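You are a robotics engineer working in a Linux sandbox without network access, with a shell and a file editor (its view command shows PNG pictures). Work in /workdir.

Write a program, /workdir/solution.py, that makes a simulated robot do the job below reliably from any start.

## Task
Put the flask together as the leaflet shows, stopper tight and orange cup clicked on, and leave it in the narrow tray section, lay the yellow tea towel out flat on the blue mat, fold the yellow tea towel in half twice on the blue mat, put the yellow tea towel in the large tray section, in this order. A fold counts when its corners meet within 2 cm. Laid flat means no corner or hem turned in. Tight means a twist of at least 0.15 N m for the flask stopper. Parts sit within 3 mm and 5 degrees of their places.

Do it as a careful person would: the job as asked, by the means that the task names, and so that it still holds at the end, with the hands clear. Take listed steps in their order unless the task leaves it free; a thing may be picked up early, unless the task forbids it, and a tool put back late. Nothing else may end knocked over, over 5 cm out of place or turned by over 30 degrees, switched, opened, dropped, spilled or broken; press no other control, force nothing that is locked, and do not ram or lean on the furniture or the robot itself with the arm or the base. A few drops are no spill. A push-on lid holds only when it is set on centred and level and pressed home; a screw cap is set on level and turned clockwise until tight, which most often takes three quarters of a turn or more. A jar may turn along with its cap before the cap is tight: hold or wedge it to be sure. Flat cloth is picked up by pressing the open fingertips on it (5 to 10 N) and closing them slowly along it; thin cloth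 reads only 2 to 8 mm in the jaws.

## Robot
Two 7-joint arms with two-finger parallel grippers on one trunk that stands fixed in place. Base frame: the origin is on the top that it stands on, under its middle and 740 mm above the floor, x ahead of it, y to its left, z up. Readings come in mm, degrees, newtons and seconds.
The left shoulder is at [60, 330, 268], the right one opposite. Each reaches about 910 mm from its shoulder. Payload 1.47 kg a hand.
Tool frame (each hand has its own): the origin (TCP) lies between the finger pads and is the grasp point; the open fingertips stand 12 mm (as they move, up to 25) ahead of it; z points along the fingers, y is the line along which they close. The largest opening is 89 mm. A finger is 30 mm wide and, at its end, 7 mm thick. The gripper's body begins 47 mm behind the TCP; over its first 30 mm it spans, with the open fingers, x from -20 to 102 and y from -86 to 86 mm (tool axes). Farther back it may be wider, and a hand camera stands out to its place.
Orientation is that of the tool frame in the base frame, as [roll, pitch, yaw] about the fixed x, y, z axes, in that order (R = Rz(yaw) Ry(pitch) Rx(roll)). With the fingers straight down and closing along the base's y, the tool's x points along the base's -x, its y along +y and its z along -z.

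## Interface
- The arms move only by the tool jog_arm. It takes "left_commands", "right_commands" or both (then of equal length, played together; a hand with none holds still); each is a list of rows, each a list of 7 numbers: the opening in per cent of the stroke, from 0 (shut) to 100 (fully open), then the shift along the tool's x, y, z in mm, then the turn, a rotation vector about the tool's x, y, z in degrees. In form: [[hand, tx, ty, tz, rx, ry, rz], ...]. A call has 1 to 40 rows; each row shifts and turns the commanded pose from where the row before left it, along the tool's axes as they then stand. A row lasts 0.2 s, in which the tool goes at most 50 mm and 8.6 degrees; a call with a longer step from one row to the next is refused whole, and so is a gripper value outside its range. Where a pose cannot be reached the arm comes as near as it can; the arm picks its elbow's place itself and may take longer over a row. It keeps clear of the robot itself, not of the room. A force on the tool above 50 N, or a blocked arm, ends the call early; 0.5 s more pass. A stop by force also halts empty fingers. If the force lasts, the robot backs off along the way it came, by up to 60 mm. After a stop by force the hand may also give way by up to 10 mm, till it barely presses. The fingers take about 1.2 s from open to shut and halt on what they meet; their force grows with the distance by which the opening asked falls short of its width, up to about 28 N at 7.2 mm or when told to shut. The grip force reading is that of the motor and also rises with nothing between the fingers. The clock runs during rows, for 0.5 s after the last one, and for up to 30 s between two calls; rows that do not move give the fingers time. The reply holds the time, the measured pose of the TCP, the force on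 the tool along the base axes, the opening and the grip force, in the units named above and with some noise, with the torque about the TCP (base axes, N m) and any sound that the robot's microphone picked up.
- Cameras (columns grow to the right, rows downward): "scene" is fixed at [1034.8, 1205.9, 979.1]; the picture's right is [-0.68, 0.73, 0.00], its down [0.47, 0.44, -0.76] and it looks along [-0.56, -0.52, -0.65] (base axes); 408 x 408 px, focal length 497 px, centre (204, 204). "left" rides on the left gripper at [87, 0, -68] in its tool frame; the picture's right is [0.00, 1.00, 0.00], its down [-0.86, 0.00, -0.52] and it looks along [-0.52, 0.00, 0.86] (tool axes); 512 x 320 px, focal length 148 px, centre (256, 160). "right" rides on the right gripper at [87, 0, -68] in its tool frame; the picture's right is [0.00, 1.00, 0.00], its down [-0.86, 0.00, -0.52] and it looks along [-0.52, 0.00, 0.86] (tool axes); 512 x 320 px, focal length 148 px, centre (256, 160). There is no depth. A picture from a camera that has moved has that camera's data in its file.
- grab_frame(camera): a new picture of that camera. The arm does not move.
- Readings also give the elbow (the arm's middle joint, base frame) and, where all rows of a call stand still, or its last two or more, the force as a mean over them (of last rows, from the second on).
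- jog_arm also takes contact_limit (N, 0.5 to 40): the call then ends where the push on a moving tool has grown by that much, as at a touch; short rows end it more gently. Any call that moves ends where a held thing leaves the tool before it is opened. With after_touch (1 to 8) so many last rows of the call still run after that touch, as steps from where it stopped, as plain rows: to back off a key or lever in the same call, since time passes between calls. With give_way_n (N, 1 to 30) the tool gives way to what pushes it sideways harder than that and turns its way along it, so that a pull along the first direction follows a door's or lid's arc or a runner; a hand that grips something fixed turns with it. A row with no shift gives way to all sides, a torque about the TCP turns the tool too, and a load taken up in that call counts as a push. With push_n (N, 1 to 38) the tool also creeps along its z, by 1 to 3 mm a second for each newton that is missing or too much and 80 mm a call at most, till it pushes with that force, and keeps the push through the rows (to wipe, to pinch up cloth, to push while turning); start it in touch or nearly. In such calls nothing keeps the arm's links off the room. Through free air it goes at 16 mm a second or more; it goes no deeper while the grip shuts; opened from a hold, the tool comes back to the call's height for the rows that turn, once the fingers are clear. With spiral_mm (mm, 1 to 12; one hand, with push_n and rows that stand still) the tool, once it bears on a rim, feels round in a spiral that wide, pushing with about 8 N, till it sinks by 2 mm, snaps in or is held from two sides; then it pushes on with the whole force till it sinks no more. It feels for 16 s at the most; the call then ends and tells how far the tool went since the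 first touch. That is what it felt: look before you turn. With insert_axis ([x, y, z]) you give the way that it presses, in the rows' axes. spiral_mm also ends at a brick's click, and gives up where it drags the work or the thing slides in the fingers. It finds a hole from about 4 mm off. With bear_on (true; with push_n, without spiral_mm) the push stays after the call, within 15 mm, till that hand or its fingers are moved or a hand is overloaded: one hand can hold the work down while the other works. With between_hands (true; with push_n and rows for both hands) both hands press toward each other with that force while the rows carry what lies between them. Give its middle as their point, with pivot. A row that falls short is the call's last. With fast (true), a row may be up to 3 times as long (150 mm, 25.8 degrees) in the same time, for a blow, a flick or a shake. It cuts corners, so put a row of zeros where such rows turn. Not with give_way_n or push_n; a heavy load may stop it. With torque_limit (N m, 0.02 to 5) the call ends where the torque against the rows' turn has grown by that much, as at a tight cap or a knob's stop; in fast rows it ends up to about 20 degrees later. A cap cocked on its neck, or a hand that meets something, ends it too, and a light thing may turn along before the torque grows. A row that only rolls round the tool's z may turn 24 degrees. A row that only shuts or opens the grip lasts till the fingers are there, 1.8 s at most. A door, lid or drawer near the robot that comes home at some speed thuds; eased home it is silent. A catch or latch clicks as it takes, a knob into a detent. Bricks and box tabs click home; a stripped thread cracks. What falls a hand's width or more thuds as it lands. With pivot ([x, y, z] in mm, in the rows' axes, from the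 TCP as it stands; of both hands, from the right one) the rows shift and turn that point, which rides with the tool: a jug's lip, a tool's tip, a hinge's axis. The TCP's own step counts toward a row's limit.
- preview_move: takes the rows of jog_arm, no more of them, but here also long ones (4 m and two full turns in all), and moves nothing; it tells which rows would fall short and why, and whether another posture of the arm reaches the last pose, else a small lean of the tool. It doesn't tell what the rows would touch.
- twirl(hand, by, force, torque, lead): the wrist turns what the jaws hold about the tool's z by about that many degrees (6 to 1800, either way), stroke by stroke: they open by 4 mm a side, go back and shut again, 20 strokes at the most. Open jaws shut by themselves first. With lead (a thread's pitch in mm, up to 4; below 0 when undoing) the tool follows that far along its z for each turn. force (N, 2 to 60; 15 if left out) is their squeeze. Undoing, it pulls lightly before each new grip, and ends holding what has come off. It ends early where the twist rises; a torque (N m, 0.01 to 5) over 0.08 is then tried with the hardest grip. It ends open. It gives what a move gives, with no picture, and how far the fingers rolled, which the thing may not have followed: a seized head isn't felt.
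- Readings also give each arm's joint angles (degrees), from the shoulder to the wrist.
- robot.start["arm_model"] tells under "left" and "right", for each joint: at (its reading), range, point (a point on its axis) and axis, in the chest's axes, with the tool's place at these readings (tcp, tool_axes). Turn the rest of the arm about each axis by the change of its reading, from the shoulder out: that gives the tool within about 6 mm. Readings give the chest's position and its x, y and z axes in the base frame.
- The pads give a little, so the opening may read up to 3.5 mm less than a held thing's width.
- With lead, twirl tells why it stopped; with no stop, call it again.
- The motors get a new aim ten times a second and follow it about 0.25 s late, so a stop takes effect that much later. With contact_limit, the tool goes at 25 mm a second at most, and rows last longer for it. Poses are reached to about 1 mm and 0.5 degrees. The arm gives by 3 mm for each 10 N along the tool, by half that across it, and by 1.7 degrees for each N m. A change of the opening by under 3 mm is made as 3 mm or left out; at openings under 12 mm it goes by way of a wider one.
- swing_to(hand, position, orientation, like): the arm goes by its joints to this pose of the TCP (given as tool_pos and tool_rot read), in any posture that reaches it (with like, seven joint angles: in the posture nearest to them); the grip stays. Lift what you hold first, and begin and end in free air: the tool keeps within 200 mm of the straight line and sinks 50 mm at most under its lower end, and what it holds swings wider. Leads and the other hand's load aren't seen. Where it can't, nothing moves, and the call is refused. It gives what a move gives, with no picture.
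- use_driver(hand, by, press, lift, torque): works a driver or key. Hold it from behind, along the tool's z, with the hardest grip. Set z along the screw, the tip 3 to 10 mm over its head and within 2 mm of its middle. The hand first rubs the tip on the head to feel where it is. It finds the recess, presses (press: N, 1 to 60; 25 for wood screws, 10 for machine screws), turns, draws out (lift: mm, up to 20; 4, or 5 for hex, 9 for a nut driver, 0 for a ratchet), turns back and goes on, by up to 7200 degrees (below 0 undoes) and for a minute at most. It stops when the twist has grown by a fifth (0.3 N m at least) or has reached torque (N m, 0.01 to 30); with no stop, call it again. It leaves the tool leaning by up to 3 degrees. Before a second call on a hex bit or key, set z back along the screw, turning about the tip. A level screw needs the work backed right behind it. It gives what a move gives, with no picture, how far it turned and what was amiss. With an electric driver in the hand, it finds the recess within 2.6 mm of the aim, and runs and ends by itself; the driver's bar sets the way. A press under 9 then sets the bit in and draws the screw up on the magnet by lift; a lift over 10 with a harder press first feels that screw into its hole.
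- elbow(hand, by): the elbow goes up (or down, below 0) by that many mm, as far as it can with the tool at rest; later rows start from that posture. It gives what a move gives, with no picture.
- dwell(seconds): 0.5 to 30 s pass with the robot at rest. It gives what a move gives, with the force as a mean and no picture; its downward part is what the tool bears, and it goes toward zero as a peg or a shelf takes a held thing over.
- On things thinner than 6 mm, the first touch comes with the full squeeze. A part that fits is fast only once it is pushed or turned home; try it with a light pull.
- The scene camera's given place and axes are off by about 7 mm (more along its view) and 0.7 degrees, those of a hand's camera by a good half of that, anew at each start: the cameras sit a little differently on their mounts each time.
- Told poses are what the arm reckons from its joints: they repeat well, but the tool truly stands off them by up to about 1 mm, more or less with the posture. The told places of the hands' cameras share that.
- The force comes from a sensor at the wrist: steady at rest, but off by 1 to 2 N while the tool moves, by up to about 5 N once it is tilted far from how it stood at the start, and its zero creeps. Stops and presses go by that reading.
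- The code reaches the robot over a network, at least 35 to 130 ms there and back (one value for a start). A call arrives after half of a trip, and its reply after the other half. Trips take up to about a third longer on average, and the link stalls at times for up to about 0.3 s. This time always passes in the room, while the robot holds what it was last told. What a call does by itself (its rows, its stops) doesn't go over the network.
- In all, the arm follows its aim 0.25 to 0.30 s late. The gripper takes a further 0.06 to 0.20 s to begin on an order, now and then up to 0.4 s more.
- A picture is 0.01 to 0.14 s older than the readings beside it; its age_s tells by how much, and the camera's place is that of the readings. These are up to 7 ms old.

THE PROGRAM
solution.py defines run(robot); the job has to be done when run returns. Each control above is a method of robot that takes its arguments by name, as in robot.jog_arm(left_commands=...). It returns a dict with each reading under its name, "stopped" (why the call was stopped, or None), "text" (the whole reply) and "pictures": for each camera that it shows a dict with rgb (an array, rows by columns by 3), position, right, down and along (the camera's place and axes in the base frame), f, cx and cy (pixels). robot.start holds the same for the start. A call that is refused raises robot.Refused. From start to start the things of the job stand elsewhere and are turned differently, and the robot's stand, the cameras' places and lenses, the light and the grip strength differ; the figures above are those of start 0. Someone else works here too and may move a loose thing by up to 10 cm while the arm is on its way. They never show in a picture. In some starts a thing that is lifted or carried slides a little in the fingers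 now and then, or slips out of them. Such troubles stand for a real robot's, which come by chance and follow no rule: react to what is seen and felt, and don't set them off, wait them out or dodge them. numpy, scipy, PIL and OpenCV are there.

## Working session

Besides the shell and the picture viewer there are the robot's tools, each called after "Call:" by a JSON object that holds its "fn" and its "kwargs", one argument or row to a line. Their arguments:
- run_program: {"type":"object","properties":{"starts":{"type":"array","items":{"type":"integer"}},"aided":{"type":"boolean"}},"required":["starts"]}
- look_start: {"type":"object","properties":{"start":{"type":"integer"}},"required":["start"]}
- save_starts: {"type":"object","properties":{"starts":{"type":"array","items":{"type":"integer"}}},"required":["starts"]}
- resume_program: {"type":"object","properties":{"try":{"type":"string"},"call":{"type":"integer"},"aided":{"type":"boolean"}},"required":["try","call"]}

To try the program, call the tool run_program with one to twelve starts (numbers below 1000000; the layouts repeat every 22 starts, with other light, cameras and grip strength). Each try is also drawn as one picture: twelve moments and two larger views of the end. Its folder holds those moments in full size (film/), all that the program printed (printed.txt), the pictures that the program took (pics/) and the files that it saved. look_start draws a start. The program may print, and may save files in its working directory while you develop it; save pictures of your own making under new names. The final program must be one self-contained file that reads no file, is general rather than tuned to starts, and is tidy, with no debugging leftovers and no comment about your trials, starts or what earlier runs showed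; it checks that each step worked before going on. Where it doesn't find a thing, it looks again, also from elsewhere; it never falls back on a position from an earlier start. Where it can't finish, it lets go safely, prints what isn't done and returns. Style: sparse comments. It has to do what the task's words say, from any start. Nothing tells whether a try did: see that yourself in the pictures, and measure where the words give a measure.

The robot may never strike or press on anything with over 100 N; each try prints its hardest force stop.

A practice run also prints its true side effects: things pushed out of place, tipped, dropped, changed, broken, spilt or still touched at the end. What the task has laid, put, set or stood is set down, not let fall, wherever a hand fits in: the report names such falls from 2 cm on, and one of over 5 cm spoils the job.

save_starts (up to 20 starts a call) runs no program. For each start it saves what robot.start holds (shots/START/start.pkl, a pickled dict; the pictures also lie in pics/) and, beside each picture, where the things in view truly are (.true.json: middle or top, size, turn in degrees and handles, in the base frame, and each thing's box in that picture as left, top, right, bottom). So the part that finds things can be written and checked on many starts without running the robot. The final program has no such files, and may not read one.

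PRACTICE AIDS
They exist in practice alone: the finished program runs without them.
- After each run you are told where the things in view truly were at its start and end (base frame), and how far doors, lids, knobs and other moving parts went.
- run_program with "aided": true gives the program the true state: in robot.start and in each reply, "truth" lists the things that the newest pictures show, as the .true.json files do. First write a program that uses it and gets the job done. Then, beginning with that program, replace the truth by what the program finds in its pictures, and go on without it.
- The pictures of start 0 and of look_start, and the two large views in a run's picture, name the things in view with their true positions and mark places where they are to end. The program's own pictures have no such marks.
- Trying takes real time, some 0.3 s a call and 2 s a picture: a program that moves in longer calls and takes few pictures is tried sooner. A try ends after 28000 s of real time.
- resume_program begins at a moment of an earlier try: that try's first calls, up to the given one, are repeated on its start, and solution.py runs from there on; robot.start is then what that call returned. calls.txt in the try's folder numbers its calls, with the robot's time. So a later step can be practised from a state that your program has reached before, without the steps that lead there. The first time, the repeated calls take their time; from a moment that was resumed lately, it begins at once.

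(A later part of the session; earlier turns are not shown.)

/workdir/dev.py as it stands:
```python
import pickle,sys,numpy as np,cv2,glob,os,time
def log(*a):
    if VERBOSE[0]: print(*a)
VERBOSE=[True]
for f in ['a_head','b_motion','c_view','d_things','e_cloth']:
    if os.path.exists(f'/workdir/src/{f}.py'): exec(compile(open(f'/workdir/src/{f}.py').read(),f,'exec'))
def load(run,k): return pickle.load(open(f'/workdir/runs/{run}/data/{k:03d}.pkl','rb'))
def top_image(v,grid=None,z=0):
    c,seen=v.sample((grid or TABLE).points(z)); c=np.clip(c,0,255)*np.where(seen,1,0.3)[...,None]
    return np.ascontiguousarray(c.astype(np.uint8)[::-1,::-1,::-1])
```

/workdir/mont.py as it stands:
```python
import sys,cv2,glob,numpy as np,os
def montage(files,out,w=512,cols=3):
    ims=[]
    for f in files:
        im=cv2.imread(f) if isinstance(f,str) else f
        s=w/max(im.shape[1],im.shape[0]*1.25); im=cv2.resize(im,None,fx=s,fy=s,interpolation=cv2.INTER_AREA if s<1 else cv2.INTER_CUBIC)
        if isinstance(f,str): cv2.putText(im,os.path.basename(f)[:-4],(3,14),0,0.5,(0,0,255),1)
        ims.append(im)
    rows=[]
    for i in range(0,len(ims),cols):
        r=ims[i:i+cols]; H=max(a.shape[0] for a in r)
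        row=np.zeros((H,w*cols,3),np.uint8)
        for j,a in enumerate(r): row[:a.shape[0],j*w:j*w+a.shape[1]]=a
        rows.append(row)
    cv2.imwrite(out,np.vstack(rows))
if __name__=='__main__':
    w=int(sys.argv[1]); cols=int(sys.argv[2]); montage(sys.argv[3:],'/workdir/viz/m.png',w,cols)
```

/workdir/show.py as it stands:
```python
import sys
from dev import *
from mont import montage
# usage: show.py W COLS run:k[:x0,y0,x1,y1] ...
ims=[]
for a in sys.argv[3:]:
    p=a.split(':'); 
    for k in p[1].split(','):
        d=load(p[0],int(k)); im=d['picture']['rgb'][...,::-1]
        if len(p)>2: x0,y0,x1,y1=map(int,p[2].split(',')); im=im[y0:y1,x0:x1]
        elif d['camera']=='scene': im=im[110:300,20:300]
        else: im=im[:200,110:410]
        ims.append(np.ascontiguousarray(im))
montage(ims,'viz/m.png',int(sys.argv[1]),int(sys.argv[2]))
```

Call:
{"fn": "run_program", "kwargs": {
  "starts": [45,46,47,48,49,50,51,52,53,54,55,56],
  "aided": true
}}

```text
start 45: the program ran to its end; ended at 895 s after 413 calls; force stops 0; side effects: none; picture: runs/052_start45/film.png
truly, at the start (base frame, mm): narrow tray section top [153.0, 777.0, 6.0], turned 89.0 degrees; flask body middle [123.0, 606.0, 68.0], turned -93.0 degrees; tea strainer middle [488.0, 498.0, 21.0], turned 26.0 degrees; white cup middle [411.0, 600.0, 20.0], turned 16.0 degrees; flask stopper middle [303.0, 589.0, 16.0], turned 112.0 degrees; orange cup middle [205.0, 606.0, 26.0], turned 107.0 degrees; yellow tea towel middle [307.0, 326.0, 22.0], its own corners [[324.0, 290.0, 2.0], [247.0, 247.0, 6.0], [317.0, 298.0, 38.0], [418.0, 430.0, 2.0]], 24% lying open; blue mat top [267.0, 277.0, 1.0], turned 90.0 degrees; large tray section top [322.0, 773.0,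 6.0], turned 89.0 degrees; flask leaflet middle [-40.0, 652.0, 133.0], turned 89.0 degrees; green shorts middle [281.0, -122.0, 30.0], its own corners (two of the hem, then the upper outer ends) [[232.0, -80.0, 1.0], [252.0, -188.0, 1.0], [270.0, -208.0, 35.0], [178.0, -118.0, 2.0]], the middle of its top edge [308.0, -204.0, 49.0], 23% lying open; picnic tray middle [280.0, 774.0, 14.0], turned 89.0 degrees
truly, at the end (base frame, mm): narrow tray section top [153.0, 777.0, 6.0], turned 89.0 degrees; flask body middle [156.0, 823.0, 74.0], turned -105.0 degrees; orange cup middle [156.0, 823.0, 144.0], turned 56.0 degrees; yellow tea towel middle [314.0, 348.0, 8.0], its own corners [[369.0, 97.0, 8.0], [349.0, 265.0, 5.0], [198.0, 591.0, 7.0], [348.0, 424.0, 14.0]], 45% lying open; blue mat top [267.0, 277.0, 1.0], turned 90.0 degrees; large tray section top [322.0, 773.0, 6.0], turned 89.0 degrees; picnic tray middle [280.0, 774.0, 14.0], turned 89.0 degrees; flask leaflet middle [-40.0, 652.0, 133.0], turned 89.0 degrees; green shorts middle [276.0, -113.0, 28.0], its own corners (two of the hem, then the upper outer ends) [[226.0, -58.0, 1.0], [251.0, -188.0, 1.0], [270.0, -207.0, 36.0], [177.0, -118.0, 2.0]], the middle of its top edge [308.0, -199.0, 52.0], 25% lying open
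Towel:

start 46: the program ran to its end; ended at 920 s after 435 calls; force stops 0; side effects: none; picture: runs/052_start46/film.png
truly, at the start (base frame, mm): narrow tray section top [130.0, 823.0, 6.0], turned 86.0 degrees; flask body middle [106.0, 649.0, 68.0], turned -89.0 degrees; tea strainer middle [500.0, 694.0, 21.0], turned 52.0 degrees; white cup middle [308.0, 642.0, 20.0], turned 81.0 degrees; flask stopper middle [429.0, 644.0, 16.0], turned 40.0 degrees; orange cup middle [199.0, 641.0, 26.0], turned -113.0 degrees; yellow tea towel middle [230.0, 400.0, 20.0], its own corners [[256.0, 375.0, 2.0], [186.0, 320.0, 2.0], [237.0, 408.0, 27.0], [278.0, 554.0, 2.0]], 26% lying open; blue mat top [267.0, 327.0, 1.0], turned 90.0 degrees; large tray section top [299.0, 812.0, 6.0], turned 86.0 degrees; flask leaflet middle [-73.0, 646.0, 133.0], turned 91.0 degrees; green shorts middle [281.0, -72.0, 30.0], its own corners (two of the hem, then the upper outer ends) [[232.0, -30.0, 1.0], [252.0, -138.0, 1.0], [270.0, -158.0, 35.0], [178.0, -68.0, 2.0]], the middle of its top edge [308.0, -154.0, 49.0], 23% lying open; picnic tray middle [257.0, 815.0, 14.0], turned 86.0 degrees
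truly, at the end (base frame, mm): narrow tray section top [130.0, 823.0, 6.0], turned 86.0 degrees; flask body middle [134.0, 869.0, 74.0], turned -87.0 degrees; orange cup middle [134.0, 869.0, 144.0], turned -113.0 degrees; yellow tea towel middle [310.0, 373.0, 13.0], its own corners [[363.0, 292.0, 21.0], [392.0, 143.0, 2.0], [343.0, 423.0, 4.0], [212.0, 613.0, 1.0]], 45% lying open; blue mat top [267.0, 327.0, 1.0], turned 90.0 degrees; large tray section top [299.0, 812.0, 6.0], turned 86.0 degrees; picnic tray middle [257.0, 815.0, 14.0], turned 86.0 degrees; flask leaflet middle [-73.0, 646.0, 133.0], turned 91.0 degrees; green shorts middle [281.0, -72.0, 30.0], its own corners (two of the hem, then the upper outer ends) [[232.0, -30.0, 1.0], [252.0, -138.0, 1.0], [270.0, -158.0, 35.0], [178.0, -68.0, 2.0]], the middle of its top edge [308.0, -154.0, 49.0], 23% lying open
Towel:

start 47: the program ran to its end; ended at 1126 s after 554 calls; force stops 0; side effects: none; picture: runs/052_start47/film.png
truly, at the start (base frame, mm): narrow tray section top [162.0, 831.0, 6.0], turned 86.0 degrees; flask body middle [105.0, 636.0, 68.0], turned 94.0 degrees; tea strainer middle [303.0, 665.0, 21.0], turned -43.0 degrees; white cup middle [396.0, 629.0, 20.0], turned 4.0 degrees; flask stopper middle [496.0, 543.0, 16.0], turned -124.0 degrees; orange cup middle [238.0, 635.0, 26.0], turned 84.0 degrees; yellow tea towel middle [232.0, 372.0, 22.0], its own corners [[264.0, 341.0, 2.0], [176.0, 303.0, 2.0], [242.0, 359.0, 56.0], [319.0, 497.0, 3.0]], 24% lying open; blue mat top [267.0, 327.0, 1.0], turned 90.0 degrees; large tray section top [330.0, 819.0, 6.0], turned 86.0 degrees; flask leaflet middle [-75.0, 680.0, 133.0], turned 87.0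 degrees; green shorts middle [281.0, -72.0, 30.0], its own corners (two of the hem, then the upper outer ends) [[232.0, -30.0, 1.0], [252.0, -138.0, 1.0], [270.0, -158.0, 35.0], [178.0, -68.0, 2.0]], the middle of its top edge [308.0, -154.0, 49.0], 23% lying open; picnic tray middle [288.0, 822.0, 14.0], turned 86.0 degrees
truly, at the end (base frame, mm): narrow tray section top [162.0, 831.0, 6.0], turned 86.0 degrees; flask body middle [168.0, 879.0, 74.0], turned 96.0 degrees; orange cup middle [168.0, 879.0, 144.0], turned 85.0 degrees; yellow tea towel middle [345.0, 813.0, 12.0], its own corners [[431.0, 725.0, 7.0], [430.0, 731.0, 10.0], [408.0, 750.0, 7.0], [415.0, 741.0, 10.0]], 25% lying open; blue mat top [267.0, 327.0, 1.0], turned 90.0 degrees; large tray section top [330.0, 819.0, 6.0], turned 86.0 degrees; picnic tray middle [288.0, 822.0, 14.0], turned 86.0 degrees; green shorts middle [281.0, -72.0, 30.0], its own corners (two of the hem, then the upper outer ends) [[232.0, -30.0, 1.0], [252.0, -138.0, 1.0], [270.0, -158.0, 35.0], [178.0, -68.0, 2.0]], the middle of its top edge [308.0, -154.0, 49.0], 23% lying open; folded beige shorts middle [286.0, -433.0, 24.0], turned 91.0 degrees; long divider middle [172.0, 1161.0, 27.0], turned 180.0 degrees; flask leaflet middle [-75.0, 680.0, 133.0], turned 87.0 degrees; folded blue shorts middle [294.0, -430.0, 8.0], turned 89.0 degrees

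start 48: the program ran to its end; ended at 983 s after 478 calls; force stops 0; side effects: none; picture: runs/052_start48/film.png
truly, at the start (base frame, mm): narrow tray section top [147.0, 817.0, 6.0], turned 95.0 degrees; flask body middle [84.0, 646.0, 68.0], turned -161.0 degrees; tea strainer middle [474.0, 630.0, 21.0], turned -133.0 degrees; white cup middle [248.0, 626.0, 20.0], turned 17.0 degrees; flask stopper middle [356.0, 645.0, 16.0], turned -67.0 degrees; orange cup middle [169.0, 645.0, 26.0], turned 98.0 degrees; yellow tea towel middle [300.0, 405.0, 18.0], its own corners [[337.0, 373.0, 2.0], [264.0, 321.0, 2.0], [177.0, 522.0, 2.0], [395.0, 544.0, 2.0]], 32% lying open; blue mat top [267.0, 327.0, 1.0], turned 90.0 degrees; large tray section top [316.0, 831.0, 6.0], turned 95.0 degrees; flask leaflet middle [-75.0, 638.0, 133.0], turned 89.0 degrees; green shorts middle [281.0, -72.0, 30.0], its own corners (two of the hem, then the upper outer ends) [[232.0, -30.0, 1.0], [252.0, -138.0, 1.0], [270.0, -158.0, 35.0], [178.0, -68.0, 2.0]], the middle of its top edge [308.0, -154.0, 49.0], 23% lying open; picnic tray middle [274.0, 827.0, 14.0], turned 95.0 degrees
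truly, at the end (base frame, mm): narrow tray section top [147.0, 817.0, 6.0], turned 95.0 degrees; flask body middle [144.0, 865.0, 74.0], turned -165.0 degrees; orange cup middle [144.0, 865.0, 144.0], turned 128.0 degrees; yellow tea towel middle [303.0, 411.0, 12.0], its own corners [[351.0, 239.0, 5.0], [410.0, 213.0, 14.0], [215.0, 432.0, 8.0], [198.0, 612.0, 12.0]], 39% lying open; blue mat top [267.0, 327.0, 1.0], turned 90.0 degrees; large tray section top [316.0, 831.0, 6.0], turned 95.0 degrees; picnic tray middle [274.0, 827.0, 14.0], turned 95.0 degrees; flask leaflet middle [-75.0, 638.0, 133.0], turned 89.0 degrees; green shorts middle [281.0, -72.0, 30.0], its own corners (two of the hem, then the upper outer ends) [[232.0, -30.0, 1.0], [252.0, -138.0, 1.0], [270.0, -158.0, 35.0], [178.0, -68.0, 2.0]], the middle of its top edge [308.0, -154.0, 49.0], 23% lying open
Towel:

start 49: the program ran to its end; ended at 383 s after 193 calls; force stops 0; side effects: flask cup on the floor; flask is still touched; picture: runs/052_start49/film.png
truly, at the start (base frame, mm): narrow tray section top [174.0, 829.0, 6.0], turned 87.0 degrees; flask body middle [145.0, 653.0, 68.0], turned -177.0 degrees; tea strainer middle [419.0, 666.0, 21.0], turned 12.0 degrees; white cup middle [317.0, 652.0, 20.0], turned -90.0 degrees; flask stopper middle [433.0, 603.0, 16.0], turned -45.0 degrees; orange cup middle [245.0, 653.0, 26.0], turned 89.0 degrees; yellow tea towel middle [285.0, 378.0, 21.0], its own corners [[318.0, 351.0, 2.0], [250.0, 287.0, 3.0], [298.0, 381.0, 40.0], [339.0, 512.0, 2.0]], 25% lying open; blue mat top [267.0, 327.0, 1.0], turned 90.0 degrees; large tray section top [342.0, 819.0, 6.0], turned 87.0 degrees; flask leaflet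 middle [-44.0, 669.0, 133.0], turned 85.0 degrees; green shorts middle [281.0, -72.0, 30.0], its own corners (two of the hem, then the upper outer ends) [[232.0, -30.0, 1.0], [252.0, -138.0, 1.0], [270.0, -158.0, 35.0], [178.0, -68.0, 2.0]], the middle of its top edge [308.0, -154.0, 49.0], 23% lying open; picnic tray middle [300.0, 822.0, 14.0], turned 87.0 degrees
truly, at the end (base frame, mm): narrow tray section top [174.0, 829.0, 6.0], turned 87.0 degrees; flask body middle [435.0, 202.0, 69.0], turned 104.0 degrees; white cup middle [434.0, 201.0, 138.0], turned -130.0 degrees; orange cup middle [719.0, 722.0, -711.0], turned -113.0 degrees; yellow tea towel middle [285.0, 378.0, 21.0], its own corners [[318.0, 351.0, 2.0], [250.0, 287.0, 3.0], [298.0, 381.0, 40.0], [339.0, 512.0, 2.0]], 25% lying open; large tray section top [342.0, 819.0, 6.0], turned 87.0 degrees; green shorts middle [281.0, -72.0, 30.0], its own corners (two of the hem, then the upper outer ends) [[232.0, -30.0, 1.0], [252.0, -138.0, 1.0], [270.0, -158.0, 35.0], [178.0, -68.0, 2.0]], the middle of its top edge [308.0, -154.0, 49.0], 23% lying open
Flask: the orange cup was not found

start 50: the program ran to its end; ended at 787 s after 359 calls; force stops 0; side effects: none; picture: runs/052_start50/film.png
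truly, at the start (base frame, mm): narrow tray section top [160.0, 812.0, 6.0], turned 91.0 degrees; flask body middle [115.0, 656.0, 68.0], turned 179.0 degrees; tea strainer middle [459.0, 673.0, 21.0], turned 80.0 degrees; white cup middle [429.0, 599.0, 21.0], turned 141.0 degrees; flask stopper middle [217.0, 635.0, 16.0], turned 55.0 degrees; orange cup middle [324.0, 648.0, 26.0], turned -12.0 degrees; yellow tea towel middle [315.0, 409.0, 23.0], its own corners [[369.0, 372.0, 2.0], [273.0, 313.0, 2.0], [314.0, 390.0, 55.0], [393.0, 537.0, 2.0]], 22% lying open; blue mat top [267.0, 327.0, 1.0], turned 90.0 degrees; large tray section top [329.0, 814.0, 6.0], turned 91.0 degrees; flask leaflet middle [-46.0, 714.0, 133.0], turned 90.0 degrees; green shorts middle [281.0, -72.0, 30.0], its own corners (two of the hem, then the upper outer ends) [[232.0, -30.0, 1.0], [252.0, -138.0, 1.0], [270.0, -158.0, 35.0], [178.0, -68.0, 2.0]], the middle of its top edge [308.0, -154.0, 49.0], 23% lying open; picnic tray middle [287.0, 813.0, 14.0], turned 91.0 degrees
truly, at the end (base frame, mm): narrow tray section top [160.0, 812.0, 6.0], turned 91.0 degrees; flask body middle [160.0, 859.0, 74.0], turned 165.0 degrees; orange cup middle [160.0, 859.0, 144.0], turned 49.0 degrees; yellow tea towel middle [342.0, 806.0, 13.0], its own corners [[423.0, 736.0, 13.0], [392.0, 738.0, 11.0], [427.0, 750.0, 8.0], [447.0, 754.0, 15.0]], 24% lying open; blue mat top [267.0, 327.0, 1.0], turned 90.0 degrees; large tray section top [329.0, 814.0, 6.0], turned 91.0 degrees; picnic tray middle [287.0, 813.0, 14.0], turned 91.0 degrees; green shorts middle [281.0, -72.0, 30.0], its own corners (two of the hem, then the upper outer ends) [[232.0, -30.0, 1.0], [252.0, -138.0, 1.0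], [270.0, -158.0, 35.0], [178.0, -68.0, 2.0]], the middle of its top edge [308.0, -154.0, 49.0], 23% lying open; flask leaflet middle [-46.0, 714.0, 133.0], turned 90.0 degrees; folded beige shorts middle [286.0, -433.0, 24.0], turned 91.0 degrees; long divider middle [172.0, 1161.0, 27.0], turned 180.0 degrees; folded blue shorts middle [294.0, -430.0, 8.0], turned 89.0 degrees

start 51: the program ran to its end; ended at 841 s after 424 calls; force stops 0; side effects: none; picture: runs/052_start51/film.png
truly, at the start (base frame, mm): narrow tray section top [174.0, 774.0, 6.0], turned 92.0 degrees; flask body middle [129.0, 602.0, 68.0], turned 78.0 degrees; tea strainer middle [499.0, 586.0, 21.0], turned 38.0 degrees; white cup middle [288.0, 591.0, 20.0], turned 71.0 degrees; flask stopper middle [398.0, 590.0, 16.0], turned -27.0 degrees; orange cup middle [211.0, 595.0, 26.0], turned 96.0 degrees; yellow tea towel middle [287.0, 313.0, 20.0], its own corners [[329.0, 278.0, 2.0], [247.0, 232.0, 2.0], [202.0, 308.0, 2.0], [369.0, 470.0, 2.0]], 30% lying open; blue mat top [267.0, 277.0, 1.0], turned 90.0 degrees; large tray section top [343.0, 780.0, 6.0], turned 92.0 degrees; flask leaflet middle [-47.0, 659.0, 133.0], turned 88.0 degrees; green shorts middle [281.0, -122.0, 30.0], its own corners (two of the hem, then the upper outer ends) [[232.0, -80.0, 1.0], [252.0, -188.0, 1.0], [270.0, -208.0, 35.0], [178.0, -118.0, 2.0]], the middle of its top edge [308.0, -204.0, 49.0], 23% lying open; picnic tray middle [301.0, 778.0, 14.0], turned 92.0 degrees
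truly, at the end (base frame, mm): narrow tray section top [174.0, 774.0, 6.0], turned 92.0 degrees; flask body middle [173.0, 821.0, 74.0], turned 75.0 degrees; orange cup middle [173.0, 821.0, 144.0], turned 96.0 degrees; yellow tea towel middle [338.0, 777.0, 11.0], its own corners [[454.0, 714.0, 7.0], [394.0, 710.0, 19.0], [445.0, 726.0, 8.0], [426.0, 712.0, 7.0]], 25% lying open; blue mat top [267.0, 277.0, 1.0], turned 90.0 degrees; large tray section top [343.0, 780.0, 6.0], turned 92.0 degrees; picnic tray middle [301.0, 778.0, 14.0], turned 92.0 degrees; green shorts middle [281.0, -122.0, 30.0], its own corners (two of the hem, then the upper outer ends) [[232.0, -80.0, 1.0], [252.0, -188.0, 1.0], [270.0, -208.0, 35.0], [178.0, -118.0, 2.0]], the middle of its top edge [308.0, -204.0, 49.0], 23% lying open; flask leaflet middle [-47.0, 659.0, 133.0], turned 88.0 degrees; long divider middle [172.0, 1111.0, 27.0], turned 180.0 degrees

start 52: the program ran to its end; ended at 1085 s after 536 calls; force stops 0; side effects: none; picture: runs/052_start52/film.png
truly, at the start (base frame, mm): narrow tray section top [152.0, 825.0, 6.0], turned 90.0 degrees; flask body middle [127.0, 639.0, 68.0], turned 82.0 degrees; tea strainer middle [454.0, 678.0, 21.0], turned 151.0 degrees; white cup middle [390.0, 654.0, 20.0], turned 39.0 degrees; flask stopper middle [469.0, 610.0, 16.0], turned 168.0 degrees; orange cup middle [269.0, 653.0, 26.0], turned -162.0 degrees; yellow tea towel middle [286.0, 377.0, 21.0], its own corners [[320.0, 323.0, 2.0], [236.0, 297.0, 5.0], [300.0, 359.0, 50.0], [376.0, 514.0, 3.0]], 27% lying open; blue mat top [267.0, 327.0, 1.0], turned 90.0 degrees; large tray section top [321.0, 825.0, 6.0], turned 90.0 degrees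; flask leaflet middle [-73.0, 654.0, 133.0], turned 91.0 degrees; green shorts middle [281.0, -72.0, 30.0], its own corners (two of the hem, then the upper outer ends) [[232.0, -30.0, 1.0], [252.0, -138.0, 1.0], [270.0, -158.0, 35.0], [178.0, -68.0, 2.0]], the middle of its top edge [308.0, -154.0, 49.0], 23% lying open; picnic tray middle [279.0, 825.0, 14.0], turned 90.0 degrees
truly, at the end (base frame, mm): narrow tray section top [152.0, 825.0, 6.0], turned 90.0 degrees; flask body middle [154.0, 870.0, 74.0], turned -15.0 degrees; orange cup middle [154.0, 870.0, 144.0], turned -112.0 degrees; yellow tea towel middle [279.0, 364.0, 5.0], its own corners [[123.0, 570.0, 2.0], [393.0, 577.0, 2.0], [428.0, 171.0, 19.0], [173.0, 151.0, 17.0]], 89% lying open; blue mat top [267.0, 327.0, 1.0], turned 90.0 degrees; large tray section top [321.0, 825.0, 6.0], turned 90.0 degrees; green shorts middle [280.0, -71.0, 30.0], its own corners (two of the hem, then the upper outer ends) [[232.0, -30.0, 1.0], [252.0, -138.0, 1.0], [270.0, -158.0, 35.0], [178.0, -68.0, 2.0]], the middle of its top edge [308.0, -154.0, 50.0], 24% lying open; picnic tray middle [279.0, 825.0, 14.0], turned 90.0 degrees; folded beige shorts middle [286.0, -433.0, 24.0], turned 91.0 degrees; folded blue shorts middle [294.0, -430.0, 8.0], turned 89.0 degrees; flask leaflet middle [-73.0, 654.0, 133.0], turned 91.0 degrees
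Towel:

start 53: the program ran to its end; ended at 998 s after 464 calls; force stops 0; side effects: none; picture: runs/052_start53/film.png
truly, at the start (base frame, mm): narrow tray section top [149.0, 815.0, 6.0], turned 93.0 degrees; flask body middle [136.0, 630.0, 68.0], turned -138.0 degrees; tea strainer middle [483.0, 784.0, 21.0], turned -160.0 degrees; white cup middle [359.0, 660.0, 20.0], turned 93.0 degrees; flask stopper middle [441.0, 619.0, 16.0], turned 165.0 degrees; orange cup middle [237.0, 642.0, 26.0], turned 90.0 degrees; yellow tea towel middle [239.0, 373.0, 21.0], its own corners [[265.0, 339.0, 2.0], [192.0, 292.0, 4.0], [263.0, 346.0, 50.0], [353.0, 489.0, 2.0]], 24% lying open; blue mat top [267.0, 327.0, 1.0], turned 90.0 degrees; large tray section top [318.0, 823.0, 6.0], turned 93.0 degrees; flask leaflet middle [-46.0, 698.0, 133.0], turned 82.0 degrees; green shorts middle [281.0, -72.0, 30.0], its own corners (two of the hem, then the upper outer ends) [[232.0, -30.0, 1.0], [252.0, -138.0, 1.0], [270.0, -158.0, 35.0], [178.0, -68.0, 2.0]], the middle of its top edge [308.0, -154.0, 49.0], 23% lying open; picnic tray middle [276.0, 821.0, 14.0], turned 93.0 degrees
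truly, at the end (base frame, mm): narrow tray section top [149.0, 815.0, 6.0], turned 93.0 degrees; flask body middle [147.0, 858.0, 74.0], turned -136.0 degrees; orange cup middle [147.0, 858.0, 144.0], turned 130.0 degrees; yellow tea towel middle [284.0, 431.0, 9.0], its own corners [[232.0, 624.0, 6.0], [207.0, 644.0, 1.0], [407.0, 304.0, 11.0], [412.0, 283.0, 27.0]], 42% lying open; blue mat top [267.0, 327.0, 1.0], turned 90.0 degrees; large tray section top [318.0, 823.0, 6.0], turned 93.0 degrees; picnic tray middle [276.0, 821.0, 14.0], turned 93.0 degrees; flask leaflet middle [-46.0, 698.0, 133.0], turned 82.0 degrees; green shorts middle [281.0, -72.0, 30.0], its own corners (two of the hem, then the upper outer ends) [[232.0, -30.0, 1.0], [252.0, -138.0, 1.0], [270.0, -158.0, 35.0], [178.0, -68.0, 2.0]], the middle of its top edge [308.0, -154.0, 49.0], 23% lying open
Towel:

start 54: the program ran to its end; ended at 1143 s after 559 calls; force stops 2, the hardest at 50 N; side effects: none; picture: runs/052_start54/film.png
truly, at the start (base frame, mm): narrow tray section top [138.0, 748.0, 6.0], turned 92.0 degrees; flask body middle [129.0, 578.0, 68.0], turned -172.0 degrees; tea strainer middle [463.0, 601.0, 21.0], turned -44.0 degrees; white cup middle [320.0, 592.0, 20.0], turned 96.0 degrees; flask stopper middle [382.0, 592.0, 16.0], turned 90.0 degrees; orange cup middle [237.0, 592.0, 26.0], turned 90.0 degrees; yellow tea towel middle [296.0, 328.0, 18.0], its own corners [[337.0, 298.0, 2.0], [254.0, 252.0, 2.0], [164.0, 336.0, 2.0], [371.0, 480.0, 2.0]], 32% lying open; blue mat top [267.0, 277.0, 1.0], turned 90.0 degrees; large tray section top [307.0, 753.0, 6.0], turned 92.0 degrees; flask leaflet middle [-58.0, 624.0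, 133.0], turned 93.0 degrees; green shorts middle [281.0, -122.0, 30.0], its own corners (two of the hem, then the upper outer ends) [[232.0, -80.0, 1.0], [252.0, -188.0, 1.0], [270.0, -208.0, 35.0], [178.0, -118.0, 2.0]], the middle of its top edge [308.0, -204.0, 49.0], 23% lying open; picnic tray middle [265.0, 752.0, 14.0], turned 92.0 degrees
truly, at the end (base frame, mm): narrow tray section top [138.0, 748.0, 6.0], turned 92.0 degrees; flask body middle [138.0, 791.0, 74.0], turned -165.0 degrees; orange cup middle [138.0, 791.0, 144.0], turned 160.0 degrees; yellow tea towel middle [294.0, 750.0, 17.0], its own corners [[413.0, 694.0, 7.0], [236.0, 731.0, 18.0], [400.0, 687.0, 19.0], [417.0, 693.0, 8.0]], 24% lying open; blue mat top [267.0, 277.0, 1.0], turned 90.0 degrees; large tray section top [307.0, 753.0, 6.0], turned 92.0 degrees; picnic tray middle [265.0, 752.0, 14.0], turned 92.0 degrees; green shorts middle [281.0, -122.0, 30.0], its own corners (two of the hem, then the upper outer ends) [[232.0, -80.0, 1.0], [252.0, -188.0, 1.0], [270.0, -208.0, 35.0], [178.0, -118.0, 2.0]], the middle of its top edge [308.0, -204.0, 49.0], 23% lying open; flask leaflet middle [-58.0, 624.0, 133.0], turned 93.0 degrees; long divider middle [172.0, 1111.0, 27.0], turned 180.0 degrees

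start 55: the program ran to its end; ended at 796 s after 394 calls; force stops 0; side effects: none; picture: runs/052_start55/film.png
truly, at the start (base frame, mm): narrow tray section top [174.0, 823.0, 6.0], turned 89.0 degrees; flask body middle [131.0, 649.0, 68.0], turned 99.0 degrees; tea strainer middle [407.0, 676.0, 21.0], turned -167.0 degrees; white cup middle [321.0, 642.0, 20.0], turned 55.0 degrees; flask stopper middle [414.0, 596.0, 16.0], turned 168.0 degrees; orange cup middle [236.0, 633.0, 26.0], turned 90.0 degrees; yellow tea towel middle [265.0, 394.0, 18.0], its own corners [[315.0, 359.0, 2.0], [261.0, 300.0, 2.0], [253.0, 391.0, 51.0], [295.0, 577.0, 2.0]], 30% lying open; blue mat top [267.0, 327.0, 1.0], turned 90.0 degrees; large tray section top [342.0, 820.0, 6.0], turned 89.0 degrees; flask leaflet middle [-61.0, 664.0, 133.0], turned 86.0 degrees; green shorts middle [281.0, -72.0, 30.0], its own corners (two of the hem, then the upper outer ends) [[232.0, -30.0, 1.0], [252.0, -138.0, 1.0], [270.0, -158.0, 35.0], [178.0, -68.0, 2.0]], the middle of its top edge [308.0, -154.0, 49.0], 23% lying open; picnic tray middle [300.0, 821.0, 14.0], turned 89.0 degrees
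truly, at the end (base frame, mm): narrow tray section top [174.0, 823.0, 6.0], turned 89.0 degrees; flask body middle [173.0, 870.0, 74.0], turned 105.0 degrees; orange cup middle [173.0, 870.0, 144.0], turned 90.0 degrees; yellow tea towel middle [345.0, 808.0, 12.0], its own corners [[397.0, 742.0, 31.0], [361.0, 752.0, 16.0], [457.0, 760.0, 7.0], [460.0, 753.0, 8.0]], 23% lying open; blue mat top [267.0, 327.0, 1.0], turned 90.0 degrees; large tray section top [342.0, 820.0, 6.0], turned 89.0 degrees; picnic tray middle [300.0, 821.0, 14.0], turned 89.0 degrees; green shorts middle [281.0, -72.0, 30.0], its own corners (two of the hem, then the upper outer ends) [[232.0, -30.0, 1.0], [252.0, -138.0, 1.0], [270.0, -158.0, 35.0], [178.0, -68.0, 2.0]], the middle of its top edge [308.0, -154.0, 49.0], 23% lying open; folded beige shorts middle [286.0, -433.0, 24.0], turned 91.0 degrees; long divider middle [172.0, 1161.0, 27.0], turned 180.0 degrees; flask leaflet middle [-61.0, 664.0, 133.0], turned 86.0 degrees; folded blue shorts middle [294.0, -430.0, 8.0], turned 89.0 degrees

start 56: the program ran to its end; ended at 1039 s after 484 calls; force stops 0; side effects: none; picture: runs/052_start56/film.png
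truly, at the start (base frame, mm): narrow tray section top [135.0, 767.0, 6.0], turned 92.0 degrees; flask body middle [128.0, 595.0, 68.0], turned -129.0 degrees; tea strainer middle [470.0, 623.0, 21.0], turned 179.0 degrees; white cup middle [325.0, 591.0, 20.0], turned 90.0 degrees; flask stopper middle [404.0, 615.0, 16.0], turned 105.0 degrees; orange cup middle [227.0, 599.0, 26.0], turned 65.0 degrees; yellow tea towel middle [308.0, 352.0, 22.0], its own corners [[358.0, 311.0, 2.0], [261.0, 276.0, 2.0], [333.0, 340.0, 49.0], [401.0, 507.0, 2.0]], 28% lying open; blue mat top [267.0, 277.0, 1.0], turned 90.0 degrees; large tray section top [304.0, 774.0, 6.0], turned 92.0 degrees; flask leaflet middle [-52.0, 670.0, 133.0], turned 86.0 degrees; picnic tray middle [262.0, 772.0, 14.0], turned 92.0 degrees; green shorts middle [281.0, -122.0, 30.0], its own corners (two of the hem, then the upper outer ends) [[232.0, -80.0, 1.0], [252.0, -188.0, 1.0], [270.0, -208.0, 35.0], [178.0, -118.0, 2.0]], the middle of its top edge [308.0, -204.0, 49.0], 23% lying open; long divider middle [172.0, 1111.0, 27.0], turned 180.0 degrees
truly, at the end (base frame, mm): narrow tray section top [135.0, 767.0, 6.0], turned 92.0 degrees; flask body middle [135.0, 812.0, 74.0], turned -135.0 degrees; orange cup middle [135.0, 812.0, 144.0], turned 115.0 degrees; yellow tea towel middle [267.0, 302.0, 8.0], its own corners [[283.0, 468.0, 11.0], [263.0, 527.0, 13.0], [442.0, 149.0, 3.0], [185.0, 58.0, 2.0]], 64% lying open; blue mat top [267.0, 277.0, 1.0], turned 90.0 degrees; large tray section top [304.0, 774.0, 6.0], turned 92.0 degrees; green shorts middle [281.0, -122.0, 30.0], its own corners (two of the hem, then the upper outer ends) [[232.0, -80.0, 1.0], [252.0, -188.0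, 1.0], [270.0, -208.0, 35.0], [178.0, -118.0, 2.0]], the middle of its top edge [308.0, -204.0, 49.0], 23% lying open; picnic tray middle [262.0, 772.0, 14.0], turned 92.0 degrees; flask leaflet middle [-52.0, 670.0, 133.0], turned 86.0 degrees
Towel:
```

```bash
cd /workdir; python3 ev.py spread 052 | cut -c1-300; python3 ev.py fold 052 | cut -c1-140
```

```text
45  || 457[-0] M  || 431[-0] 442[02] 495[20] M  || 486[20] M 498[20] M 493[20] M 493[20] 
46  || 456[31] M L1=0.88(P30) L-1=0.99(P31) g1,-2,5,7 FLAT  || 366[-1] 465[13] 471[31] M 508[31] 
47  || LOST 467[31] M L1=0.94(P30) L-1=1.00(P31) g3,0,6,3 FLAT  || 382[-3] 466[31] M L1=0.94(P53) L-1=0.79(P54) L1=0.94(P55) L-1=0.98(P56) g3,-4,3,3 FLAT 
48  || 503[20] M 511[02] M 506[20] M L1=0.87(P36) L-1=0.96(P37) g-1,9,3,7 FLAT  || 333[-3] 445[31] 472[13] M 456[13] M 452[31] 
49 
50  || 396[13] LOST 449[31] 466[13] M L1=0.96(P32) L-1=0.98(P33) g3,0,4,7 FLAT 
51  || 473[31] M L1=0.82(P37) L-1=0.97(P38) L1=0.92(P39) L-1=0.98(P40) L1=0.89(P41) L-1=0.98(P42) g1,-3,5,4 FLAT 
52  || 349[13] 459[-0] M L1=0.67(P45) L-1=0.99(P46) g3,2,2,17 i g3,2,2,6 FLAT  || LOST 407[20] 496[02] M L1=0.85(P72) L-1=0.94(P73) 
53  || 430[3-] 436[13] 471[31] M L1=0.86(P39) L-1=0.98(P40) g1,0,6,11 i g1,1,0,4 FLAT  || 346[--] 424[-1] 421[0-] 
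54  || 479[31] M FORCE L1=0.91(P37) L-1=0.99(P38) g3,2,6,4 FLAT  || 437[-0] 471[02] M FORCE L1=0.93(P62) L-1=0.96(P63) g3,11,7,1 i g4,10,6,1 FLAT 
55  || LOST 449[31] 466[13] M 497[31] M L1=0.80(P41) L-1=1.00(P42) g-1,1,4,3 FLAT 
56  || 470[31] LOST M L1=0.97(P30) L-1=1.00(P31) g0,1,7,3 FLAT  || 381[--] 422[-1] 437[13] 433[31] 455[-3] M L-1=0.68(P57) 
== runs/052_start45
== runs/052_start46
 flat P33 [[452, 121, 2], [158, 124, 8], [158, 555, 2], [452, 554, 2]] 0.99
  pinch w ['2.5', '2.9']
  P34 440 117 4 | 441 116 2 | 440 555 6 | 443 548 7   [1, 8]
   VARIANT fold 2
  pinch w ['9.7']
  P37 438 495 37 | 425 496 35 | 440 555 6 | 443 549 6   61
  P38 440 547 15 | 435 536 15 | 441 555 5 | 443 549 6   20
  P39 441 547 11 | 437 538 11 | 441 555 5 | 443 549 5   17
   VARIANT stow 0
  pinch w ['6.1']
  P43 439 413 261 | 438 394 277 | 436 414 247 | 436 414 255   20
  P44 349 740 65 | 332 746 82 | 350 740 50 | 351 742 59   19
  P45 400 742 16 | 393 745 23 | 406 740 7 | 399 738 10   14
  P46 401 741 13 | 395 742 15 | 406 738 8 | 399 737 8   12
   note DONE
== runs/052_start47
 flat P33 [[452, 119, 2], [164, 117, 2], [157, 551, 2], [451, 554, 2]] 1.0
  pinch w ['2.4', '2.4']
  P34 442 120 7 | 437 118 7 | 441 555 3 | 444 554 5   [5, 3]
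   VARIANT fold 0
  pinch w ['3.5']
  P37 448 564 11 | 432 507 25 | 442 555 2 | 444 554 4   59
  P38 448 565 11 | 437 516 26 | 442 555 2 | 444 554 4   50
  P39 448 564 11 | 436 514 20 | 442 555 2 | 444 554 4   51
   VARIANT stow 0
  pinch w ['10.0']
  P43 438 431 265 | 430 391 238 | 436 429 233 | 438 430 245   41
  P44 395 748 70 | 353 759 42 | 388 751 37 | 390 749 52   43
  P45 431 735 11 | 378 747 25 | 416 738 7 | 417 736 8   54
   note DONE
 flat P58 [[450, 116, 8], [187, 120, 6], [158, 551, 2], [450, 552, 8]] 0.98
  pinch w ['2.4', '2.4']
  P59 438 119 16 | 436 122 11 | 440 556 7 | 441 552 13   [4, 4]
   VARIANT fold 1
  pinch w ['4.1']
  P62 444 485 45 | 438 491 45 | 441 549 7 | 442 545 13   64
  P63 451 524 28 | 442 517 22 | 442 549 3 | 445 546 4   32
  P64 450 523 24 | 442 518 22 | 442 549 3 | 445 546 4   31
   VARIANT stow 1
  pinch w ['8.4']
  P68 442 422 269 | 429 408 282 | 441 400 234 | 443 405 235   22
  P69 394 746 72 | 374 760 90 | 371 752 37 | 376 750 40   24
  P70 419 726 7 | 411 738 11 | 397 750 7 | 404 741 11   33
  P71 431 725 7 | 430 731 10 | 408 750 7 | 415 741 10   34
   note DONE
== runs/052_start48
 flat P39 [[416, 130, 6], [128, 115, 13], [127, 531, 2], [388, 559, 2]] 0.96
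  pinch w ['2.9', '2.3']
  P40 441 117 7 | 439 117 2 | 439 551 2 | 434 548 4   [2, 6]
   VARIANT fold 1
  pinch w ['10.1']
  P43 431 478 41 | 451 321 4 | 439 551 2 | 434 548 4   [73, 70, 6]
  P44 439 496 15 | 451 321 4 | 439 551 2 | 434 549 4   [55, 53, 5]
  P45 439 497 16 | 451 321 4 | 439 551 2 | 436 550 4   [54, 53, 3]
== runs/052_start49
== runs/052_start50
 flat P35 [[170, 552, 2], [440, 550, 2], [439, 117, 2], [153, 129, 2]] 0.98
  pinch w ['2.4', '2.7']
  P36 435 555 6 | 437 549 6 | 439 116 4 | 441 118 2   [6, 3]
   VARIANT fold 0
  pinch w ['6.0']
  P39 436 555 3 | 438 549 4 | 424 557 7 | 424 552 12   16
  P41 435 555 4 | 438 550 5 | 424 557 7 | 426 552 12   16
   VARIANT stow 1
  pinch w ['6.5']
  P45 414 431 252 | 440 409 253 | 431 419 258 | 427 422 267   34
  P46 391 763 58 | 364 742 60 | 375 749 64 | 378 753 73   34
  P47 428 740 9 | 396 739 21 | 405 745 24 | 421 749 33   32
  P48 423 736 13 | 392 738 11 | 427 750 8 | 447 754 15   57
   note DONE
== runs/052_start51
 flat P44 [[448, 78, 3], [157, 73, 14], [161, 501, 2], [435, 513, 2]] 0.98
  pinch w ['2.4', '2.4']
  P45 439 69 4 | 440 68 2 | 439 504 2 | 444 501 3   [1, 6]
   VARIANT fold 1
  pinch w ['5.4']
  P48 434 439 58 | 440 435 27 | 439 504 2 | 444 501 3   69
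  P49 445 472 36 | 446 452 12 | 439 504 2 | 444 501 3   52
  P50 443 470 28 | 445 456 15 | 439 504 2 | 444 502 2   48
   VARIANT stow 0
  pinch w ['8.2']
  P54 438 353 294 | 436 333 238 | 430 367 233 | 436 371 243   38
  P55 391 718 98 | 370 720 44 | 404 725 37 | 406 720 52   36
  P56 454 714 13 | 394 711 20 | 445 726 8 | 426 712 7   60
  P57 454 714 7 | 394 710 19 | 445 726 8 | 426 712 7   60
   note DONE
== runs/052_start52
 flat P51 [[438, 102, 2], [149, 127, 19], [161, 549, 2], [447, 535, 20]] 0.99
  pinch w ['2.4', '2.4']
  P52 445 118 3 | 443 120 2 | 440 556 8 | 435 549 23   [3, 9]
   VARIANT fold 2
  pinch w ['14.7']
  P55 422 492 9 | 442 487 9 | 440 556 8 | 435 549 23   69
  P56 441 498 15 | 445 493 10 | 441 556 6 | 437 548 22   63
  P57 445 506 15 | 444 493 10 | 441 556 6 | 440 551 19   63
   VARIANT stow 0
  pinch w ['6.4']
  P61 440 385 251 | 442 387 239 | 434 423 235 | 420 427 260   47
  P62 347 759 57 | 350 757 43 | 393 769 41 | 391 776 70   47
  P63 357 748 14 | 359 752 14 | 431 768 8 | 416 772 42   77
  P64 361 744 15 | 349 753 14 | 441 757 7 | 419 769 34   92
   note DONE
== runs/052_start53
 flat P45 [[431, 108, 11], [164, 115, 2], [157, 550, 2], [444, 530, 12]] 0.98
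  pinch w ['2.6', '2.6']
  P46 438 125 14 | 438 121 4 | 438 557 9 | 436 545 16   [4, 12]
   VARIANT fold 0
  pinch w ['4.8']
  P49 424 560 2 | 430 551 17 | 439 558 5 | 439 546 12   21
  P51 425 561 2 | 431 552 15 | 439 558 5 | 439 546 12   21
   VARIANT stow 0
  pinch w ['10.2']
  P55 428 432 252 | 430 420 278 | 433 436 242 | 436 420 258   16
  P56 385 766 52 | 356 765 89 | 392 764 38 | 376 759 61   36
  P57 421 764 7 | 422 769 21 | 408 751 8 | 403 752 17   25
  P58 422 761 7 | 420 763 12 | 408 751 8 | 405 750 15   20
== runs/052_start54
 flat P40 [[453, 72, 2], [188, 68, 2], [158, 499, 2], [451, 506, 2]] 0.99
  pinch w ['2.5', '2.8']
  P41 444 70 8 | 443 67 6 | 443 505 2 | 445 504 3   [3, 2]
   VARIANT fold 1
  pinch w ['5.2']
  P44 444 445 47 | 441 443 40 | 443 505 2 | 445 504 3   62
  P45 449 457 20 | 450 455 18 | 443 505 2 | 445 504 3   50
  P46 454 477 26 | 448 473 19 | 443 505 2 | 446 505 3   32
   VARIANT stow 1
  pinch w ['6.0']
  P50 443 346 257 | 438 348 257 | 430 369 233 | 430 375 245   32
  P51 343 686 61 | 344 691 62 | 364 703 35 | 370 698 50   30
  P52 335 677 13 | 345 681 18 | 402 694 7 | 398 707 9   70
  P53 335 668 13 | 355 683 12 | 404 690 7 | 406 697 8   77
   note DONE
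 flat P68 [[443, 514, 8], [155, 498, 11], [168, 75, 9], [438, 83, 11]] 0.96
  pinch w ['2.5', '2.5']
  P69 443 504 12 | 438 499 4 | 440 64 7 | 439 75 15   [7, 11]
   VARIANT fold 2
  pinch w ['9.5']
  P72 443 504 12 | 438 499 4 | 441 452 28 | 434 468 50   52
  P73 443 505 11 | 439 499 4 | 441 485 27 | 441 497 10   20
  P74 443 505 10 | 439 499 3 | 440 490 14 | 442 497 8   15
   VARIANT stow 0
  pinch w ['12.8']
  P78 431 376 226 | 434 382 65 | 434 329 280 | 432 369 240   53
  P79 361 691 32 | 237 731 19 | 337 693 86 | 360 694 49   130
  P80 413 694 7 | 236 731 18 | 400 687 22 | 417 694 8   [15, 4, 18]
  P81 413 694 7 | 236 731 18 | 400 687 19 | 417 693 8   [15, 4, 18]
   note DONE
== runs/052_start55
 flat P44 [[455, 132, 12], [164, 118, 7], [157, 552, 2], [454, 560, 2]] 1.0
  pinch w ['2.4', '2.4']
  P45 441 126 17 | 443 114 2 | 441 553 4 | 443 554 6   [12, 2]
   VARIANT fold 2
  pinch w ['9.2']
  P48 435 508 49 | 436 491 25 | 440 553 4 | 443 554 6   63
  P49 435 532 33 | 444 499 21 | 441 553 4 | 443 554 6   55
  P50 437 547 5 | 440 516 25 | 441 553 3 | 443 554 5   38
   VARIANT stow 1
  pinch w ['9.6']
  P54 431 427 268 | 428 370 250 | 429 428 234 | 436 428 245   59
  P55 399 758 79 | 353 760 54 | 402 756 35 | 400 747 51   49
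  P56 432 760 43 | 369 749 14 | 441 764 7 | 445 753 9   76
  P57 397 742 31 | 361 752 16 | 457 760 7 | 460 753 8   99
   note DONE
== runs/052_start56
 flat P33 [[449, 69, 2], [157, 70, 8], [157, 502, 2], [451, 505, 2]] 1.0
  pinch w ['2.4', '2.8']
  P34 439 68 4 | 439 66 2 | 441 503 3 | 443 503 4   [2, 2]
   VARIANT fold 0
  pinch w ['8.8']
  P37 443 496 11 | 437 486 10 | 441 503 3 | 443 503 4   18
  P39 443 497 7 | 439 486 8 | 441 503 2 | 443 503 4   17
   VARIANT stow 1
  pinch w ['6.8']
  P43 434 367 255 | 434 364 265 | 426 362 238 | 432 366 248   9
  P44 368 711 64 | 364 713 74 | 362 718 44 | 369 715 55   9
  P45 391 699 26 | 384 700 25 | 388 707 8 | 393 701 13   9
  P46 393 699 10 | 386 696 12 | 394 705 7 | 396 700 8   12
```

```bash
cd /workdir; C=150,20,400,200; python3 show.py 300 6 052_start46:37,38:$C 052_start47:62,63:$C 052_start48:43,44:$C 052_start51:48,49:$C 052_start52:55,56:$C 052_start54:44,45,72,73:$C 052_start55:48,49:$C 052_start47:37:$C 052_start50:39:$C 052_start53:49:$C 052_start56:37:$C
```

```text
(no output)
```

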